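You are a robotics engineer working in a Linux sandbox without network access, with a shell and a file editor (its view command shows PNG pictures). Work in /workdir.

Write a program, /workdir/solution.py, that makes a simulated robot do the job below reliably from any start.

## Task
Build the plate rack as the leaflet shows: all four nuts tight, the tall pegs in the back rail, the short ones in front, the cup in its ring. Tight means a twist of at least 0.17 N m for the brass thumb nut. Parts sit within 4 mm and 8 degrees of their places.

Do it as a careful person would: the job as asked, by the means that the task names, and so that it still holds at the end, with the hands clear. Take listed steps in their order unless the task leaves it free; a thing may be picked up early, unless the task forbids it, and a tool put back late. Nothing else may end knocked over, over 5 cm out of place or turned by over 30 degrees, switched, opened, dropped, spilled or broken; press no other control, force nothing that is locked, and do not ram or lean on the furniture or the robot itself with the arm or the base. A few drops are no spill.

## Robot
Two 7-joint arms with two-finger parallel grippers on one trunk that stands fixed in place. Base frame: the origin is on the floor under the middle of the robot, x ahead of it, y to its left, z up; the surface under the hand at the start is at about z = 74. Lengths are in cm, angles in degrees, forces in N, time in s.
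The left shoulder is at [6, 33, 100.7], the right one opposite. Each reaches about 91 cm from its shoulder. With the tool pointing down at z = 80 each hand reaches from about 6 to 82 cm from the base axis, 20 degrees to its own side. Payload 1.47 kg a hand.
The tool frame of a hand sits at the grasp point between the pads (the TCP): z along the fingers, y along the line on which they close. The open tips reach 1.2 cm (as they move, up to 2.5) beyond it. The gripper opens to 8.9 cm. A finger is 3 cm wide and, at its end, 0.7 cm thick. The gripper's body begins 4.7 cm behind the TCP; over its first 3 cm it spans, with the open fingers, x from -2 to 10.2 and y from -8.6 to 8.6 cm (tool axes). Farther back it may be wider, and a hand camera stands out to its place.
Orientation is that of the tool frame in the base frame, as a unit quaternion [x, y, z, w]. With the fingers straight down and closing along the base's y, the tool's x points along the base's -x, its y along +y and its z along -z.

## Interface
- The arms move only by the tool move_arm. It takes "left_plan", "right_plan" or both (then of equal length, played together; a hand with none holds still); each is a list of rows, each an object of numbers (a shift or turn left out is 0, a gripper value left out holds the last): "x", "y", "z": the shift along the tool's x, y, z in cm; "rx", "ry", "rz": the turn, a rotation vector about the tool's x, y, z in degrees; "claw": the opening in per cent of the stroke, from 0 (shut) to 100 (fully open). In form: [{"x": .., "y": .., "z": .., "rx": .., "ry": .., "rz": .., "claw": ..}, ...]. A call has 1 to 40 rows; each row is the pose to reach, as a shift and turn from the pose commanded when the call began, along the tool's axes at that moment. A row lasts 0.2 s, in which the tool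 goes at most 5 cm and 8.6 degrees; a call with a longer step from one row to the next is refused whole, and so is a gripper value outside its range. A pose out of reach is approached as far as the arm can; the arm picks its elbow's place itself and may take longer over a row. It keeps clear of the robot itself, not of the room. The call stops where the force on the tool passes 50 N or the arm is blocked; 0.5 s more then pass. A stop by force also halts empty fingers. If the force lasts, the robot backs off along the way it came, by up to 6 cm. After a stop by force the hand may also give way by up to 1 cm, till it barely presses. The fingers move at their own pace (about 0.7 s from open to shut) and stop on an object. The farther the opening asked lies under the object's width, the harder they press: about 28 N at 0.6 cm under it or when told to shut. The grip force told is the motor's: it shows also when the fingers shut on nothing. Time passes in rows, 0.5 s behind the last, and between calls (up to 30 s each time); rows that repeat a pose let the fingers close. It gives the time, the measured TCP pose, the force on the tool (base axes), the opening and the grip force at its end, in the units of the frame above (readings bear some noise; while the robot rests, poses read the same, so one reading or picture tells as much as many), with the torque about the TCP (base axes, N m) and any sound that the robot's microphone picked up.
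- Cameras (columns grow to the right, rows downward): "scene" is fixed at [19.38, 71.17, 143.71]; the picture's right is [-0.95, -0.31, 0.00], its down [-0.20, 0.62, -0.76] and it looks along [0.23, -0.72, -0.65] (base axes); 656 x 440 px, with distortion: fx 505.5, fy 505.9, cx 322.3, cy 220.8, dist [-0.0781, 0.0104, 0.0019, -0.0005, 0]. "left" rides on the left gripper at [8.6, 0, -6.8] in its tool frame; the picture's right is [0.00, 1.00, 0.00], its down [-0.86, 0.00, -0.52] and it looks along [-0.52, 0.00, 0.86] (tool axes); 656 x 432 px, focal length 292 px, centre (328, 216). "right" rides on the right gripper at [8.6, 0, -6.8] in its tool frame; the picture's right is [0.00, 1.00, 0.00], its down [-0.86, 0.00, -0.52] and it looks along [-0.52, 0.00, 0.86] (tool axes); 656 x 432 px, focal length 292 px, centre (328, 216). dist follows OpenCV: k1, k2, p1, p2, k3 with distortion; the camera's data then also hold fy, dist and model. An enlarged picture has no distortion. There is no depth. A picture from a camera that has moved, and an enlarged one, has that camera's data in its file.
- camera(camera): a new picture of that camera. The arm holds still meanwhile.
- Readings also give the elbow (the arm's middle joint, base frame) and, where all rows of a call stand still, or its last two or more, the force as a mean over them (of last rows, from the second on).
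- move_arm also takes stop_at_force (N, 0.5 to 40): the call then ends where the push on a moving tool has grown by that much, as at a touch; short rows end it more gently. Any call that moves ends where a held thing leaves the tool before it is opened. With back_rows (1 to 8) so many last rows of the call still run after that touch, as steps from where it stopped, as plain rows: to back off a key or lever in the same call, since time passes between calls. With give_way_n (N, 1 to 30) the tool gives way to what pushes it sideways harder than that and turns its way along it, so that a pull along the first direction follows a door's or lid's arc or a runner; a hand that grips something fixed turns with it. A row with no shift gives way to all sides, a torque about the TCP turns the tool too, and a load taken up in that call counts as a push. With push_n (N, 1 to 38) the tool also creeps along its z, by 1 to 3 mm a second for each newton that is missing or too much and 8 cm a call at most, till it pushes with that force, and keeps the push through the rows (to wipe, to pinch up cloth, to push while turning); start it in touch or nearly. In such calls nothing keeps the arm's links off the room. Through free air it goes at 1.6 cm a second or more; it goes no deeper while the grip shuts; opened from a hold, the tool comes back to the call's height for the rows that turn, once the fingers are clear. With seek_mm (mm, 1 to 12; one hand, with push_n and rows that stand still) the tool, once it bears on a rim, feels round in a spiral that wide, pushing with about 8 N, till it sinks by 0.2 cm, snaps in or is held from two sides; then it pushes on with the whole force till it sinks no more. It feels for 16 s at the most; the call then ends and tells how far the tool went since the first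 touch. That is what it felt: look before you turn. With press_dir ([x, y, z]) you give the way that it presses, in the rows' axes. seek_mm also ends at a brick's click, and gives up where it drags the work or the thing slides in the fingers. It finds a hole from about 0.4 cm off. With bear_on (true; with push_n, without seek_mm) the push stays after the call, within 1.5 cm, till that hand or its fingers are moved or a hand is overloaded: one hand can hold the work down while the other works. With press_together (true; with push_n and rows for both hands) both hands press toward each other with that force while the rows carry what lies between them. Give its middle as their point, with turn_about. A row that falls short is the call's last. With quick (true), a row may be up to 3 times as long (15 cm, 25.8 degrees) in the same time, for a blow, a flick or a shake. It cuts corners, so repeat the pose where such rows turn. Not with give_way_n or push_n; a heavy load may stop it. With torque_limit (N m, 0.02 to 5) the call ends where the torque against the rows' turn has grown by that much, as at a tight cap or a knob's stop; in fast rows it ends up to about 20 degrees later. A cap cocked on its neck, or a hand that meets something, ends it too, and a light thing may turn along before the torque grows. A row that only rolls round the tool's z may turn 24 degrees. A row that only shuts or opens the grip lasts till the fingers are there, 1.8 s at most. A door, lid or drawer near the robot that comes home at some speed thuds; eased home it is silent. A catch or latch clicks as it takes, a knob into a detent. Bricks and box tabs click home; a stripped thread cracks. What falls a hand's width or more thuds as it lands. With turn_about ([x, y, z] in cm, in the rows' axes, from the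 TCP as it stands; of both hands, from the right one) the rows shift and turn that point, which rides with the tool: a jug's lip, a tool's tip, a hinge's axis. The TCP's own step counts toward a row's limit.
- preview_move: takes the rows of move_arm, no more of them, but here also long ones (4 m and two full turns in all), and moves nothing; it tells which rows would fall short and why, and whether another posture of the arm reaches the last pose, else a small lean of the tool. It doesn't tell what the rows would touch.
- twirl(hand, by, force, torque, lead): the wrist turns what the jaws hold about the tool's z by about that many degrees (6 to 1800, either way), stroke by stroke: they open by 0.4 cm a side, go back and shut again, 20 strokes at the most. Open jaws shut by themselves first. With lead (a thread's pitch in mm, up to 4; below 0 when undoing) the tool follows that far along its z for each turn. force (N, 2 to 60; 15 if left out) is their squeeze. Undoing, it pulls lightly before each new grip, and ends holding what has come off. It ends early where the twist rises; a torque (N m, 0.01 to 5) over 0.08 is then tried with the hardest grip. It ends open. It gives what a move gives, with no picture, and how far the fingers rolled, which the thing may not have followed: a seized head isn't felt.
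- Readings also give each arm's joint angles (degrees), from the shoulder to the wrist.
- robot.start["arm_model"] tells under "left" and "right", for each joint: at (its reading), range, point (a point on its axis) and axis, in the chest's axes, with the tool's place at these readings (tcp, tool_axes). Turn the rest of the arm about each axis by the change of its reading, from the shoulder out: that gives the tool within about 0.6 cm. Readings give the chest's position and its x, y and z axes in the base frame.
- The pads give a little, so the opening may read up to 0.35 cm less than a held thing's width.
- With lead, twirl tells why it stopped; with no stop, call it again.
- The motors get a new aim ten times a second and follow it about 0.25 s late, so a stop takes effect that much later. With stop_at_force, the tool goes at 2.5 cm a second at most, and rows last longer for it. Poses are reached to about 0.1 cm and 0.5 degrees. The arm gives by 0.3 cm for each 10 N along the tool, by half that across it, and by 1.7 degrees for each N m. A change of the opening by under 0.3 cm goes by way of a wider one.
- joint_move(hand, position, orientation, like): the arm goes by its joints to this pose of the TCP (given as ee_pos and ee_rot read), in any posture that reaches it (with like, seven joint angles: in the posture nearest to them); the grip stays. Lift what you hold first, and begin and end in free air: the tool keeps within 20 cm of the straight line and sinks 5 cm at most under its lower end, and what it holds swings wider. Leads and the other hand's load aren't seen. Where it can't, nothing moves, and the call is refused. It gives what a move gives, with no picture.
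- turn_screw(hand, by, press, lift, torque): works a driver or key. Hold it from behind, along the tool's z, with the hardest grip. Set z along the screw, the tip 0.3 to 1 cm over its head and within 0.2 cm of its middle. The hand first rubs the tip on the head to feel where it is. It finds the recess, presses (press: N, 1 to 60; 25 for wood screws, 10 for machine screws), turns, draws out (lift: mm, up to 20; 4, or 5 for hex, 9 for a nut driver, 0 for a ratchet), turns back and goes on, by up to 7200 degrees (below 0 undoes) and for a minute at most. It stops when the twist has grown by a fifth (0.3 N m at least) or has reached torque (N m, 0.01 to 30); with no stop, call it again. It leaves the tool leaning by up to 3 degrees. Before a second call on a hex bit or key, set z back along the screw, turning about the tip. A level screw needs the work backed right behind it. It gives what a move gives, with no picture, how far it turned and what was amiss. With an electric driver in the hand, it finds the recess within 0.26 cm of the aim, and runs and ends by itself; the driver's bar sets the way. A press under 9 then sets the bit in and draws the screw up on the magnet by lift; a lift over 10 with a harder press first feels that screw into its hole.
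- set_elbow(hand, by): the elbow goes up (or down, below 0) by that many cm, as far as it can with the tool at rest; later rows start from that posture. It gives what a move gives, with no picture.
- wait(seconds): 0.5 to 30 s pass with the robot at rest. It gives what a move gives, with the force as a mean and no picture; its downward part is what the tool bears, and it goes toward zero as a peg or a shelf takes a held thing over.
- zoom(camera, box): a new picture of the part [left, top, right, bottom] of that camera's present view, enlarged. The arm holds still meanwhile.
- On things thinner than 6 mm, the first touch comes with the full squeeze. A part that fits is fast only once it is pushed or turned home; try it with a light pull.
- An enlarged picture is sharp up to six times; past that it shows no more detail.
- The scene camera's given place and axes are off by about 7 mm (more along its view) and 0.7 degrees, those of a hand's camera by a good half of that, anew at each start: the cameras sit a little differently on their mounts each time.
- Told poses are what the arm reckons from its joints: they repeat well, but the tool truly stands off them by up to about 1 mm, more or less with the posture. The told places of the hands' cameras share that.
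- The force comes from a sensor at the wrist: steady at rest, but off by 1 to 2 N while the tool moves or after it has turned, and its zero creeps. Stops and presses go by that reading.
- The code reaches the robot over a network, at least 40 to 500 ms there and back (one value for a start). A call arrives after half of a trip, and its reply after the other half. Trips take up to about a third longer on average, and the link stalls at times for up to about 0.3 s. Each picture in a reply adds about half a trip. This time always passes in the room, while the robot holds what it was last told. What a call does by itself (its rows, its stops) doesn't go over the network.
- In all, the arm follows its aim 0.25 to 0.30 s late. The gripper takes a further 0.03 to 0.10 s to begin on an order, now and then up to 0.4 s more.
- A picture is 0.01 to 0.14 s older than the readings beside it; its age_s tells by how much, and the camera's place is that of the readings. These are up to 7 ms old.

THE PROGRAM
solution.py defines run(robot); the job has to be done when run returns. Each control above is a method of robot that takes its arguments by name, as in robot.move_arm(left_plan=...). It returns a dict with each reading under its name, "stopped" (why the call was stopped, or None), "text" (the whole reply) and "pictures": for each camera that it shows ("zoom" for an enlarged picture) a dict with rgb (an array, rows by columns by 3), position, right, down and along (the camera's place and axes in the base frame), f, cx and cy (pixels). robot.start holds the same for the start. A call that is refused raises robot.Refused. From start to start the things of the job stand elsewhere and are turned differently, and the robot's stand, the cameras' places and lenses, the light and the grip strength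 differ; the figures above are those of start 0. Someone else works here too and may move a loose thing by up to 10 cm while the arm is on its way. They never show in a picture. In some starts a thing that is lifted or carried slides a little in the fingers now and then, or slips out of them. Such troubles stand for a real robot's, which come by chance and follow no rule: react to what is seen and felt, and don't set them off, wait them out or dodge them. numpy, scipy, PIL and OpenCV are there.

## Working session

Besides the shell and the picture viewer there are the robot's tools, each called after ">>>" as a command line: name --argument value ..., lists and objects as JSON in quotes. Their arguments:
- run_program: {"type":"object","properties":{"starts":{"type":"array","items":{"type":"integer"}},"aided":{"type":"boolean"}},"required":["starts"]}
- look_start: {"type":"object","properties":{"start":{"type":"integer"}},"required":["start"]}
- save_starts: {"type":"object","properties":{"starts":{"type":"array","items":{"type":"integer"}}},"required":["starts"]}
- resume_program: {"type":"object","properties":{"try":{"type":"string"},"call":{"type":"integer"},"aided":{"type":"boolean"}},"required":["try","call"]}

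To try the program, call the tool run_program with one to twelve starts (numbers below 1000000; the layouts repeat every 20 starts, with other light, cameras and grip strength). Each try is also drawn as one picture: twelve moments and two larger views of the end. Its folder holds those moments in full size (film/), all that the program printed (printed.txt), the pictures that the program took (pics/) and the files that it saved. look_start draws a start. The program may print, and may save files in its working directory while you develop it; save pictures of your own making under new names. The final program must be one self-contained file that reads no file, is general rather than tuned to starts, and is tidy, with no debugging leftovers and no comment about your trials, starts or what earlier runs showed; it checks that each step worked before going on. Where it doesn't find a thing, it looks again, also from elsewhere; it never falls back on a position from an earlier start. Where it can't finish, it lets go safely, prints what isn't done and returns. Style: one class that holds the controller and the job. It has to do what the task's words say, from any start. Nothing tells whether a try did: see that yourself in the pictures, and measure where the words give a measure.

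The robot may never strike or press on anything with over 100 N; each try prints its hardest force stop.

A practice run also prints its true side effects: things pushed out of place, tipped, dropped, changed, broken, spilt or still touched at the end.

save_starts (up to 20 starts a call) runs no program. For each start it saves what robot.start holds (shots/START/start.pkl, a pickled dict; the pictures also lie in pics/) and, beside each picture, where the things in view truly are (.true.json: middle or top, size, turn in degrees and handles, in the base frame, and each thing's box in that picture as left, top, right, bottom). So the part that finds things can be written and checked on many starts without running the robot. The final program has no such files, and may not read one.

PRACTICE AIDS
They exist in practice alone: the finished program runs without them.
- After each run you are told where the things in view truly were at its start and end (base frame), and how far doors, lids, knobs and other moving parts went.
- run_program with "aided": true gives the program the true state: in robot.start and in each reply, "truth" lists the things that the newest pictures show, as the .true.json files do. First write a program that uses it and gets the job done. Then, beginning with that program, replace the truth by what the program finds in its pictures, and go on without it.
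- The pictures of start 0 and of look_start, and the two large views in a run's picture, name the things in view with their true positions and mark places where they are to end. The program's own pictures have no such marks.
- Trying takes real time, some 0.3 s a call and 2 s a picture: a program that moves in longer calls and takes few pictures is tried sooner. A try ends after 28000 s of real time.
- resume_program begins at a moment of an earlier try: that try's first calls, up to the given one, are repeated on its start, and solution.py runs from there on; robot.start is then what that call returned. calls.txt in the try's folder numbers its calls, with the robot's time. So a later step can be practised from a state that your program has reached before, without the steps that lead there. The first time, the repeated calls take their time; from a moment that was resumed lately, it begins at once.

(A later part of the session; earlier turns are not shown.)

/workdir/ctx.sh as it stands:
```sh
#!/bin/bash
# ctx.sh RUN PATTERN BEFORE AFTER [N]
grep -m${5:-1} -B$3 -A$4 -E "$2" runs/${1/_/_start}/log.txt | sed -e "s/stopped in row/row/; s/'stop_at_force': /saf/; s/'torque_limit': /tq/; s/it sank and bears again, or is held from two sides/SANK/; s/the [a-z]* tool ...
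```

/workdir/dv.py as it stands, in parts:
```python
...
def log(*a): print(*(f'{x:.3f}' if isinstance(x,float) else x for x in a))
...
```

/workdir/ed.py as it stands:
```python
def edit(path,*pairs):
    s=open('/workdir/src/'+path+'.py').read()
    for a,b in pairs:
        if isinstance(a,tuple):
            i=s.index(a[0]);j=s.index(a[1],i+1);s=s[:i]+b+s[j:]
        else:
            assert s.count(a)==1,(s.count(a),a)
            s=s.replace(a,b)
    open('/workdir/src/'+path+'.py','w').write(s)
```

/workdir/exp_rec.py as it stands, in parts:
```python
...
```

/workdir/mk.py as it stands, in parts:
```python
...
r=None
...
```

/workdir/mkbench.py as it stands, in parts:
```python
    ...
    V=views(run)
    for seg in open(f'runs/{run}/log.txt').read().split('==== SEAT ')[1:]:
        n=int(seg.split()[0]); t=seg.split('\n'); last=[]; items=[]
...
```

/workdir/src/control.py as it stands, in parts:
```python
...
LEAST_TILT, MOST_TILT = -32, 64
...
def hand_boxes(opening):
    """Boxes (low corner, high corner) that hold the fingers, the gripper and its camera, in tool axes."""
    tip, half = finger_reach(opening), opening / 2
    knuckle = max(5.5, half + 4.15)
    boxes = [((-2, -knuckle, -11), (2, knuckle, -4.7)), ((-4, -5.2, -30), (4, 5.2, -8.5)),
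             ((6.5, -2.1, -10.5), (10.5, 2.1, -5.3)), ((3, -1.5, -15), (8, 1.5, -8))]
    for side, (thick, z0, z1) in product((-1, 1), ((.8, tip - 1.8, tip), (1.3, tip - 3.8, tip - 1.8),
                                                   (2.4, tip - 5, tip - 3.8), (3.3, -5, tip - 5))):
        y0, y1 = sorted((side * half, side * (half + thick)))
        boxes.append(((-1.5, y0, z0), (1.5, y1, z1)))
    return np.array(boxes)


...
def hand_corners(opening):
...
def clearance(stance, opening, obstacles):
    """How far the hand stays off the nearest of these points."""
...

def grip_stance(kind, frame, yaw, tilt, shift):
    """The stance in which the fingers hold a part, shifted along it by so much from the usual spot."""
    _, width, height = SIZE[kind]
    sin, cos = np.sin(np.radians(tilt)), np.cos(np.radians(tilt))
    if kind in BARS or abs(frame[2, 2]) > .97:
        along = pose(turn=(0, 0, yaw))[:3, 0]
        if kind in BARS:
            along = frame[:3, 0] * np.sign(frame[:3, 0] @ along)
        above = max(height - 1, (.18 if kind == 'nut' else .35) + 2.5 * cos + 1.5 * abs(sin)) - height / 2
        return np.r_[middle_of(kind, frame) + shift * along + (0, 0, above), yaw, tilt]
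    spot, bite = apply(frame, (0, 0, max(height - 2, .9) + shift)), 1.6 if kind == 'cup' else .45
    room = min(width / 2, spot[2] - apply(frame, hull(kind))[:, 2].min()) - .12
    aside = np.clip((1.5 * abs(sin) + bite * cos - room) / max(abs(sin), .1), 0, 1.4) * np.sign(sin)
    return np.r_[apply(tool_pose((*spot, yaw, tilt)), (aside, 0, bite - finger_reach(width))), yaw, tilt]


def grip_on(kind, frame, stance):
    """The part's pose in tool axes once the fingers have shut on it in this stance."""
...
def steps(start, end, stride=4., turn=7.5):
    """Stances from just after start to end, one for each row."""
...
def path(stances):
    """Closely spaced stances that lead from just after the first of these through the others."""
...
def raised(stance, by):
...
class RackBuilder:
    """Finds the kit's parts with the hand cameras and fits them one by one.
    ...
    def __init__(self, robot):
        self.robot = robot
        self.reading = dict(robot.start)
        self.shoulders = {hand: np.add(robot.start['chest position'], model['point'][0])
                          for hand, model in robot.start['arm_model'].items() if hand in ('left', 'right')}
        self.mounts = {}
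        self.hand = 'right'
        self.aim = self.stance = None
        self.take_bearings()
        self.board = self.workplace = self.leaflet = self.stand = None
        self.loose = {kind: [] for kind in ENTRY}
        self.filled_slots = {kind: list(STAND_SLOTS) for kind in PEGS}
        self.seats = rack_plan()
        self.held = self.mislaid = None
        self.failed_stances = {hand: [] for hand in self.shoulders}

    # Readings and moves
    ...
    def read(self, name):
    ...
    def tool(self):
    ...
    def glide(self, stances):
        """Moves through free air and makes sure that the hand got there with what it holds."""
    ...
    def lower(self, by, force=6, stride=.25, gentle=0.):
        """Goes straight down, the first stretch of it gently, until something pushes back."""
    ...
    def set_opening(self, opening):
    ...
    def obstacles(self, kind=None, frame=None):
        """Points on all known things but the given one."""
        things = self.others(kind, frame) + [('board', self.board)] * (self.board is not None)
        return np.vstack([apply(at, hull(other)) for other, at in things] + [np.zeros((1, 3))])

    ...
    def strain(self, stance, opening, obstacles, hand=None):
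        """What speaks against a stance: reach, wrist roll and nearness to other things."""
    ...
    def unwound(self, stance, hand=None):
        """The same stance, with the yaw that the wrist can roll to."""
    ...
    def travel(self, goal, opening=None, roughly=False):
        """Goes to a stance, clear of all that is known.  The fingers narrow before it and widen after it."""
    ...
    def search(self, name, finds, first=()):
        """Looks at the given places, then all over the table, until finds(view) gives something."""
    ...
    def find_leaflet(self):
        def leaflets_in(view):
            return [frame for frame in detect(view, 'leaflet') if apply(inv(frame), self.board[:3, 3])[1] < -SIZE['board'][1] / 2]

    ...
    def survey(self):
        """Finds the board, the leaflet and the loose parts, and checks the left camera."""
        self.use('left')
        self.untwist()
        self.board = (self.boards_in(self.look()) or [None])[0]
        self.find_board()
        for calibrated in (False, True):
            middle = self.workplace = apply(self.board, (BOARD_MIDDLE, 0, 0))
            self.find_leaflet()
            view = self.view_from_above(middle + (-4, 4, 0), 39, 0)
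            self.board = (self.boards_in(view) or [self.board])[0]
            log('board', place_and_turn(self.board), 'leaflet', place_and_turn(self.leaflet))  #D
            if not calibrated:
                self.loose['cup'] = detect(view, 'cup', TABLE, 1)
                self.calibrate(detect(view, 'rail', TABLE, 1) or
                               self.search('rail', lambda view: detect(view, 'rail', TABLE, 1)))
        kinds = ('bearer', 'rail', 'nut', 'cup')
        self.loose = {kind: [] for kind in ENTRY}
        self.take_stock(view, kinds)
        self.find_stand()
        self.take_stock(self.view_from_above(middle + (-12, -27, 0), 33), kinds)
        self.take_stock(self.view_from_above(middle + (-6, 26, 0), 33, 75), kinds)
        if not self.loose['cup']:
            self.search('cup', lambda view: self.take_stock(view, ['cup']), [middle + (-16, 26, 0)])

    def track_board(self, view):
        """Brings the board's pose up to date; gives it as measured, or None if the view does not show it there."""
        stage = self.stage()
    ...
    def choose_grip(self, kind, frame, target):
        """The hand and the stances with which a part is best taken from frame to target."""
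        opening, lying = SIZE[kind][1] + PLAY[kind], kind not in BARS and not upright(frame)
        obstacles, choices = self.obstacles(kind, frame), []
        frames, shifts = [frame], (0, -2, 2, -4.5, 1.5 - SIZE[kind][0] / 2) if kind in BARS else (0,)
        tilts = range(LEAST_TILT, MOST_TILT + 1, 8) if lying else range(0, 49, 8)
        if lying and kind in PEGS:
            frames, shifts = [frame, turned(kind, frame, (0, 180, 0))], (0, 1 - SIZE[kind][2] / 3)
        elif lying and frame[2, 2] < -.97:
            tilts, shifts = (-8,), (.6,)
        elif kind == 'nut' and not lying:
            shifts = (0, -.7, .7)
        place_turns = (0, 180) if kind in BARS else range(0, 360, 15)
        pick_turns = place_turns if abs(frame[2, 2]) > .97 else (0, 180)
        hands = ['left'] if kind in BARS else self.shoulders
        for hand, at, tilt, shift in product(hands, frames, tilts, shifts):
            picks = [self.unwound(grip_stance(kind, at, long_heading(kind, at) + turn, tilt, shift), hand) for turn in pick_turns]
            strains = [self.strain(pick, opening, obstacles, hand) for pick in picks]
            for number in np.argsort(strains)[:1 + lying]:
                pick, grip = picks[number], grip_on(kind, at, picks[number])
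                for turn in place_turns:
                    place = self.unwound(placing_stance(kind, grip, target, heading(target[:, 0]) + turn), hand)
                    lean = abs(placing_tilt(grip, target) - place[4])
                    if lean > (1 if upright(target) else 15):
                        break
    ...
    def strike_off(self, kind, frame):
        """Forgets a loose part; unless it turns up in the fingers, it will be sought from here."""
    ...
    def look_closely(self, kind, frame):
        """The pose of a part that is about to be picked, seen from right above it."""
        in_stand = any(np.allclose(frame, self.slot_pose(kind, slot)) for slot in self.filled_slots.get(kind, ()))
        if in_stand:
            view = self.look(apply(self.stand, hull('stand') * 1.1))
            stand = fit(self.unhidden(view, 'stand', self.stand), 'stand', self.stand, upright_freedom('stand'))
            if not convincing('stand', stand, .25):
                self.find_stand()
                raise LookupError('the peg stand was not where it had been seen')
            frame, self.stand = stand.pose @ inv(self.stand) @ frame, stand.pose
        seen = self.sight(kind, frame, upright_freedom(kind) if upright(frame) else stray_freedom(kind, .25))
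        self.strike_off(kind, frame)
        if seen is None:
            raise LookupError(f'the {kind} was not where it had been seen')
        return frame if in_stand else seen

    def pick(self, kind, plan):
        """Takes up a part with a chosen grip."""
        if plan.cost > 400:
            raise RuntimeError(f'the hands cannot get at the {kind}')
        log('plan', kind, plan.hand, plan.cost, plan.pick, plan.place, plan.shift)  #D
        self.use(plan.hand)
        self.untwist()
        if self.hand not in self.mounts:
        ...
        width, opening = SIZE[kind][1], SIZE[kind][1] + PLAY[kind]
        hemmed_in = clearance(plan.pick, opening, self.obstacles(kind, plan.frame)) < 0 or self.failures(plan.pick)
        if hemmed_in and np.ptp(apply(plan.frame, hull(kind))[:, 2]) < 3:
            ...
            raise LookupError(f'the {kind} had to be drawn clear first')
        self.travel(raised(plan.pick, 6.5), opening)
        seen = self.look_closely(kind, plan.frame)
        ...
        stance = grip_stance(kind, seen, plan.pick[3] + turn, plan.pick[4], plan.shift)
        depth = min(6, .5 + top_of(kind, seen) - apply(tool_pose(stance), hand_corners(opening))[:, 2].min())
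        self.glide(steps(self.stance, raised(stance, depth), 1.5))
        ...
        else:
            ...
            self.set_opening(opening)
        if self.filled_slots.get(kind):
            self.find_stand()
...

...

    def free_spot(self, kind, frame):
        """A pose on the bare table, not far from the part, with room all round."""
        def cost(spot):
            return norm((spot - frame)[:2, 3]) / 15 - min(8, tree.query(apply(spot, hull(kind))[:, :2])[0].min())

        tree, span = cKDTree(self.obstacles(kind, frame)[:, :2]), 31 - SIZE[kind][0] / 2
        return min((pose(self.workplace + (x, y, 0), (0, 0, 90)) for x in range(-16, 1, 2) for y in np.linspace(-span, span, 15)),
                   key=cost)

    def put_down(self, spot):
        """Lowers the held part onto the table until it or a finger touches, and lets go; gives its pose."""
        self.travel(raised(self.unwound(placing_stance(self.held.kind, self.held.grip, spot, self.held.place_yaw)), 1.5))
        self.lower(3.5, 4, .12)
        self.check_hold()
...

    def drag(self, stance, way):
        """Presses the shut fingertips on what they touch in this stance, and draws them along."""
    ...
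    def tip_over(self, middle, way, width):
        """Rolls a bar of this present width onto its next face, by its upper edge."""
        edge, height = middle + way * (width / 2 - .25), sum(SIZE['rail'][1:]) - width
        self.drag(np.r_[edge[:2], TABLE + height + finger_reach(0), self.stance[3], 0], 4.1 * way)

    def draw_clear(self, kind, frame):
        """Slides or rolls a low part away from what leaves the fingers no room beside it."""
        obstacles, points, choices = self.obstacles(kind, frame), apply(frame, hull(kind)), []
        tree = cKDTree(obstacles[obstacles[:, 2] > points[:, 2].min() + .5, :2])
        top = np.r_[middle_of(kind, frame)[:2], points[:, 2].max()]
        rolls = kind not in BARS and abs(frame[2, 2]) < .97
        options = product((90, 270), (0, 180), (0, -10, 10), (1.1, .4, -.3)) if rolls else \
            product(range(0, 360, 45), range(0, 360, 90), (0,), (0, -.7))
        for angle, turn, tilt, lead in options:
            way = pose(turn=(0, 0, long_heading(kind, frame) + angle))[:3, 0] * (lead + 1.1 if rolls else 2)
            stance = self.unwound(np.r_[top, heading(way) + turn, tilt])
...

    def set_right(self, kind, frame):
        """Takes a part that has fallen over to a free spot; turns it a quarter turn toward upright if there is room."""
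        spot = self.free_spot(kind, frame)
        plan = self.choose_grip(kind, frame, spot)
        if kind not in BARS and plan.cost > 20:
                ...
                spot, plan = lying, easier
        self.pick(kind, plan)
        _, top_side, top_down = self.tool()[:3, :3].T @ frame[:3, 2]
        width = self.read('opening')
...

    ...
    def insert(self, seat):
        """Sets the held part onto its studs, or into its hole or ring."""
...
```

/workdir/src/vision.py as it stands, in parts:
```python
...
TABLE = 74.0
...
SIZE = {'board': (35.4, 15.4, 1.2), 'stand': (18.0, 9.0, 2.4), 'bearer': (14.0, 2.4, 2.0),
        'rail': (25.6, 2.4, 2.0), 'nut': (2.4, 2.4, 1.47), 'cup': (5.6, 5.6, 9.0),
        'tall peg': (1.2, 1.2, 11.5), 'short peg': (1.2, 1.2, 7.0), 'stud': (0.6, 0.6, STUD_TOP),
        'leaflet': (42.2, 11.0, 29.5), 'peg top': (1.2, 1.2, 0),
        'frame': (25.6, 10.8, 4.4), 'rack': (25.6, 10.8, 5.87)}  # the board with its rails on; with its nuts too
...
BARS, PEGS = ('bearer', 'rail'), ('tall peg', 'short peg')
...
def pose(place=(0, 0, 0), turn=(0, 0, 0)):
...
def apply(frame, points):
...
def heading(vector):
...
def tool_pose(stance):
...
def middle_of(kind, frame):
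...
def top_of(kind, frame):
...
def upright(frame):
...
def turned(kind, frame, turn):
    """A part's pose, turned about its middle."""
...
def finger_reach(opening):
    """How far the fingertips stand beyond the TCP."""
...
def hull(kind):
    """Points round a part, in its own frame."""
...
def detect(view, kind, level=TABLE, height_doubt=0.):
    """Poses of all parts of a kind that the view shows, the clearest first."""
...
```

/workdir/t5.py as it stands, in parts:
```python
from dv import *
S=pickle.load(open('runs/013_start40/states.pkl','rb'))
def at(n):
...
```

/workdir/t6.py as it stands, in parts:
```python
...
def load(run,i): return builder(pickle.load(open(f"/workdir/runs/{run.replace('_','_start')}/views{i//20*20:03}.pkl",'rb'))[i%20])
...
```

View /workdir/pics/m.png

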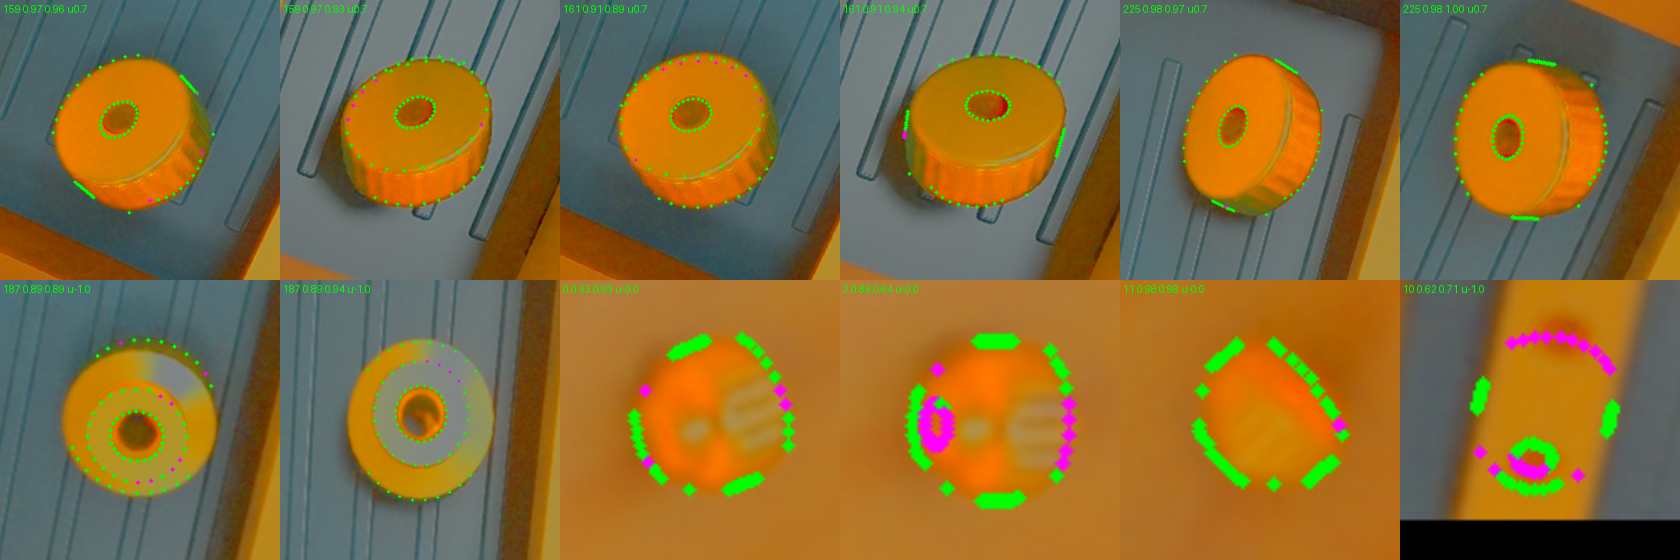

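```bash
cd /workdir && export OMP_NUM_THREADS=1; cat > /tmp/e.py <<'EOF'
import sys; sys.path.insert(0,'/workdir')
from ed import edit
edit('control',
 ("(3.3, -5, tip - 5))):", "(max(3.3, 4.4 - half), -5, tip - 5))):"),
 ("def grip_stance(kind", '''def grips(kind, frame):
    """The ways to hold a part: the pose that it is taken to have, the hand's tilt, and a shift along the part."""
    length, _, height = SIZE[kind]
    plain, steep = range(0, 49, 8), range(LEAST_TILT, MOST_TILT + 1, 8)
    if kind in BARS:
        return product([frame], plain, (0, -2, 2, -4.5, 1.5 - length / 2))
    if upright(frame):
        return product([frame], plain, (0, -.7, .7) if kind == 'nut' else (0,))
    if kind in PEGS:
        return product([frame, turned(kind, frame, (0, 180, 0))], steep, (0, 1 - height / 3))
    if frame[2, 2] < -.97:
        return [(frame, -8, .6)]
    by_the_edge = (-1.1, 1.1) if kind == 'nut' and abs(frame[2, 2]) < .2 else ()
    return [*product([frame], steep, (0,)), *product([frame], (0,), by_the_edge)]


def grip_stance(kind'''),
 ("self.board = self.workplace = self.leaflet = self.stand = None", "self.board = self.workplace = self.extent = self.leaflet = self.stand = None"),
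 ("        self.held = self.mislaid = None\n", "        self.held = self.mislaid = None\n        self.misses = 0\n"),
 ("for other, at in things] + [np.zeros((1, 3))])", "for other, at in things] or [np.zeros((1, 3))])"),
 ("detect(view, 'leaflet') if", "detect(view, 'leaflet', TABLE, 1) if"),
 ("""[middle + (-16, 26, 0)])
""", """[middle + (-16, 26, 0)])
        self.extent = np.percentile(self.obstacles()[:, :2], (0, 100), axis=0)
        self.extent[1, 0] = self.leaflet[0, 3]
"""),
 (("        frames, shifts = [frame], (0, -2", "            picks = [self.unwound"), '''        place_turns = (0, 180) if kind in BARS else range(0, 360, 15) if upright(target) else (90, 270)
        pick_turns = range(0, 360, 15) if kind not in BARS and abs(frame[2, 2]) > .97 else (0, 180)
        for hand, (at, tilt, shift) in product(['left'] if kind in BARS else self.shoulders, grips(kind, frame)):
'''),
 ("""                        break
                    cost = """, """                        break
                    if (tool_pose(place) @ grip)[:, 2] @ target[:, 2] < 0:
                        continue
                    cost = """),
 (("        hemmed_in = clearance(", "        self.travel(raised(plan.pick, 6.5)"), '''        hemmed_in = clearance(plan.pick, opening, self.obstacles(kind, plan.frame)) < .3
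        if self.misses >= (1 if hemmed_in else 3) and np.ptp(apply(plan.frame, hull(kind))[:, 2]) < 3:
            self.misses = 0
            self.draw_clear(kind, plan.frame)
            raise LookupError(f'the {kind} had to be drawn clear first')
'''),
 (("        depth = min(6, .5 + top_of", "        if self.filled_slots.get(kind):"), '''        overlap = top_of(kind, seen) - apply(tool_pose(stance), hand_corners(opening))[:, 2].min()
        depth = 6 if hemmed_in else min(6, overlap + .5)
        self.glide(steps(self.stance, raised(stance, depth), 1.5))
        if not self.lower(depth, 7, .4) or self.stance[2] < stance[2] + .4:
            self.set_opening(0)
            if -.55 < self.read('opening') - width < .45:
                grip = grip_on(kind, seen, np.r_[self.tool()[:3, 3], stance[3:]])
                self.held, self.mislaid, self.misses = Record(kind=kind, grip=grip, place_yaw=plan.place[3]), None, 0
                return
            self.set_opening(opening)
        self.misses += 1
        self.failed_stances[self.hand].append(stance)
'''),
 (("    def free_spot(self", "    def put_down"), '''    def free_spot(self, kind, frame):
        """A pose on the bare table, not far from the part, with room all round."""
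        def cost(spot):
            points = apply(spot, hull(kind))[:, :2]
            to_edge = min((points - low).min(), (high - points).min())
            return norm((spot - frame)[:2, 3]) / 15 - min(8, tree.query(points)[0].min(), 1.5 * to_edge + 1)

        tree, (low, high) = cKDTree(self.obstacles(kind, frame)[:, :2]), self.extent
        places = product(np.arange(low[0], self.workplace[0], 1.5), np.arange(low[1], high[1], 1.5), [TABLE])
        yaws = range(0, 180, 30) if kind in BARS else (90,)
        return min((pose(place, (0, 0, yaw)) for place, yaw in product(places, yaws)), key=cost)

'''),
 (("        edge, height = middle + way", "    def draw_clear"), '''        edge, height = middle + way * (width / 2 - .25), sum(SIZE['rail'][1:]) - width
        obstacles, shift = self.obstacles(), np.r_[4.1 * way[:2], 0, 0, 0]
        stances = [self.unwound(np.r_[edge[:2], TABLE + height + finger_reach(0), heading(way) + turn, 0])
                   for turn in (90, -90, 0, 180)]
        self.drag(min(stances, key=lambda one: self.strain(one, 0, obstacles) + self.strain(one + shift, 0, obstacles)), shift)

'''),
 (("        rolls = kind not in BARS and abs(frame[2, 2]) < .97\n", "            way = pose(turn=(0, 0, long_heading"), '''        options = list(product([False], range(0, 360, 45), range(0, 360, 90), (0,), (0, -.7, -1.2)))
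        if kind not in BARS and abs(frame[2, 2]) < .3:
            options = [option for option in options if option[1] in (0, 180)]
            options += product([True], (90, 270), (0, 180), (0, -10, 10), (1.1, .4, -.3))
        for rolls, angle, turn, tilt, lead in options:
'''),
 (("        spot = self.free_spot(kind, frame)\n        plan = self.choose_grip(kind, frame, spot)", "        self.pick(kind, plan)\n        _, top_side"), '''        self.strike_off(kind, frame)
        spot = self.free_spot(kind, frame)
        plan = self.choose_grip(kind, frame, spot)
        if kind not in BARS and plan.cost > 20:
            choices, (_, width, height) = [(plan.cost - 10, spot, plan)], SIZE[kind]
            for yaw in range(0, 360, 45):
                bed = turned(kind, spot @ pose((0, 0, (width - height) / 2), (0, 0, yaw)), (90, 0, 0))
                first = self.choose_grip(kind, frame, bed)
                choices.append((first.cost + self.choose_grip(kind, bed, spot).cost, bed, first))
            _, spot, plan = min(choices, key=lambda choice: choice[0])
'''),
)
EOF
python3 /tmp/e.py; cat > t14.py <<'EOF'
from t6 import *
def prep(run,i):
    b,v=load(run,i); S=pickle.load(open('runs/'+run.replace('_','_start')+'/states.pkl','rb'))
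    c=RackBuilder.__new__(RackBuilder); vars(c).update(pickle.loads(S[0][1])); b.extent=np.percentile(c.obstacles()[:,:2],(0,100),axis=0); b.extent[1,0]=b.leaflet[0,3]
    def pick(kind,p): print('  ',p.hand,round(p.cost,1),p.pick,p.place,p.shift,round(clearance(p.pick,SIZE[kind][1]+.9,b.obstacles(kind,p.frame)),2)); raise LookupError
    b.pick=pick; b.drag=lambda s,w: 0
    return b
import re
def after(run,pat,n=0):
    t=open('runs/'+run.replace('_','_start')+'/log.txt').read().split('\n'); k=[i for i,l in enumerate(t) if l.startswith(pat)][n]
    return next(int(re.search(r' V(\d+)',l)[1]) for l in t[k::-1] if ' V' in l)
for run,i,kind,f in (('017_87',81,'nut',None),('017_76',26,'bearer',None),('016_64',74,'nut',None),('017_81',after('017_81','draw'),'nut',turned('nut',pose((49.27,29.91,75.77),(0,0,-2.56)),(0,90,0))),('017_74',64,'nut',turned('nut',pose((45.3,35.9,75.55),(0,0,-45)),(0,45,0))),('017_78',53,'nut',turned('nut',pose((60.39,24.36,75.25)),(0,180,0)))):
    b=prep(run,i); t=time.process_time()
    f=[g for g in b.loose[kind] if not upright(g)][0] if f is None else f
    print(run,middle_of(kind,f),b.extent.ravel())
    with suppress(LookupError): b.set_right(kind,f)
    b.draw_clear(kind,f); print(round(time.process_time()-t,1))
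EOF
python3 t14.py
```

```text
017_87 [40.4  36.73 75.3 ] [ 26.15 -30.05  57.75  42.2 ]
   left 1.7 [ 40.44  36.57  77.36 -75.24   0.  ] [ 41.3   35.8   77.25 -45.    -1.21] 0 3.24
draw -36.000 [ 40.4   36.73  79.02 -75.24   0.  ] [ 0.51 -1.93 -0.  ]
2.7
017_76 [63.11 39.93 75.19] [ 38.16 -20.76  72.78  51.05]
   left 0.3 [ 63.11  39.93  77.23 -24.49   8.  ] [60.66 46.74 77.03  0.    8.04] 0 2.53
draw -36.000 [ 62.47  40.22  78.9  -24.49   0.  ] [-1.82  0.83  0.  ]
0.4
016_64 [39.68 -3.93 75.3 ] [ 28.97 -28.87  60.69  43.69]
   left 54.1 [ 38.64  -2.48  76.66 -54.37  64.  ] [  34.26  -15.1    76.91 -120.    -27.91] 0 -0.21
draw -23.298 [40.2  -3.55 79.18 35.63 10.  ] [-3.58 -2.56  0.  ]
3.5
017_81 [49.27 29.91 76.5 ] [ 24.25 -20.61  57.31  58.77]
   left 12.0 [48.34 29.95 78.55 -2.56  0.  ] [ 30.25  29.82  77.25 -90.     0.  ] -1.1 0.34
draw -22.619 [48.07 29.96 80.2  -2.56  0.  ] [-2.    0.09  0.  ]
2.9
017_74 [45.3  35.9  76.28] [ 23.62 -14.23  57.73  59.58]
   left 24.9 [ 45.78  35.42  78.37 -45.   -16.  ] [ 44.13  52.63  76.91 -60.    29.  ] 0 -0.05
draw -23.496 [45.3  35.2  80.15 90.    0.  ] [-0. -2.  0.]
3.1
017_78 [60.39 24.36 75.98] [ 38.56 -19.1   72.76  53.03]
   left 15.4 [60.99 24.36 78.11  0.   -8.  ] [ 43.19  22.77  76.44 -45.    68.  ] 0.6 0.33
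draw -25.166 [ 61.24  23.51  79.22 -45.     0.  ] [ 1.41 -1.41  0.  ]
2.4
```

```bash
cd /workdir && W=230 ./ctx.sh 017_87 "held up" 5 8; W=200 ./ctx.sh 017_81 "stuck" 16 1
```

```text
grip nut change [0.01 0.01 0.05 0. 0.41 0.] 0.978 0.821
#210 V53 over_seat 1
frame [-0.08 -0.09 -0.01 0. 0. 0.46] 1 0.311
DROP nut 6 9
#212 t403.6 l mv 9 [43.65 0.22 82.67] [-88.6 8.1 -0.1] o2.57/23 J 12 28 34 -49 ez 128 the held thing left the tool MEAS
TROUBLE the arm was held up on its way (the held thing left the tool; the commanded pose is now the measured one)
#213 t405.6 l mv 7 [47.62 6.33 84.57] [-89. 8.2 0.2] o2.57/23 J 5 26 39 -60 ez 128
#214 V54 measure_grip 2.5
grip nut change [0.38 -0.01 -0.47 -0. -1.01 -0.] 1 0.839
#215 V55 over_seat 1
frame [-0.17 -0.2 0. 0. 0. -1.38] 1 0.311
#216 t408.7 l mv 9 [43.07 0.72 83.26] [-89. 7.7 0.3] o2.57/22 J 11 28 36 -50 ez 128
bring [0.09 0.07 -0.12] 0
#217 t409.7 l mv 2 [43.15 0.8 83.24] [-88.8 7.7 0.3] o2.57/23 J 11 28 36 -50 ez 128
#140 t310.0 l mv 11 [47.42 33.9 84.48] [89. 0.3 0.2] o2.42/28 J 5 -6 41 88 ez 130
#141 V47 measure_grip 1
grip rail change [-0. 0.02 0. 0. 0.13 -0.2] 1 0.699
#142 V48 over_seat 1
board [-0.04 -0.05 -0.02 0. 0. 0.05] 1 0.165
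#143 t312.9 l mv 9 [43.07 29.04 82.61] [89. 0.1 -0.2] o2.42/28 J 8 -2 36 96 ez 130
bring [0.04 0. -0.01] -0.0889
#144 t316.9 l mv 28 {saf10} [43.11 29. 80.95] [89. -0. -0.2] F [-0.2 -0.6 0.2] M [0.07 -0.02 -0.03] o2.42/28 J 8 -2 33 95 ez 130 row 17: FORCE LINE
gap rail 1.75 [0. -0.05]
#145 t322.7 l mv 3 {'push_n': 8, 'seek_mm': 2.5} [43.04 28.83 79.22] [89.1 3.5 0.1] F [-0.2 -0.5 1.1] M [0.06 0.03 -0.03] o2.42/28 J 9 -1 30 102 ez 130 row 3: SANK MEAS {'went': [-0.06, -0.15, -1.73]}
gap after seek rail 0.0284 [-0.05 -0.04]
#146 V49 sight 1
sight rail [0.08 -0.01 0. 0. 1.21 0.15] 0.659 0.626
#147 V50 measure_grip 1
grip rail change [-0.03 -0. 0.02 -0. 3.61 -0.08] 1 0.689
#148 t325.3 l mv 2 [43.07 28.83 79.22] [89.2 3.4 0.1] o3.24/0 J 9 -1 30 102 ez 130
TROUBLE the rail stuck on its studs
#149 t329.1 l mv 16 [41.91 25.27 95.79] [74.1 14.6 0.3] o3.24/0 J 13 7 62 100 ez 130
```

```bash
cd /workdir && python3 mk.py stop=8 exp=exp_rec.py drops=b.5,r.5,n.6 && python3 -c "import ast;ast.parse(open('solution.py').read())"
```

```text
(no output)
```

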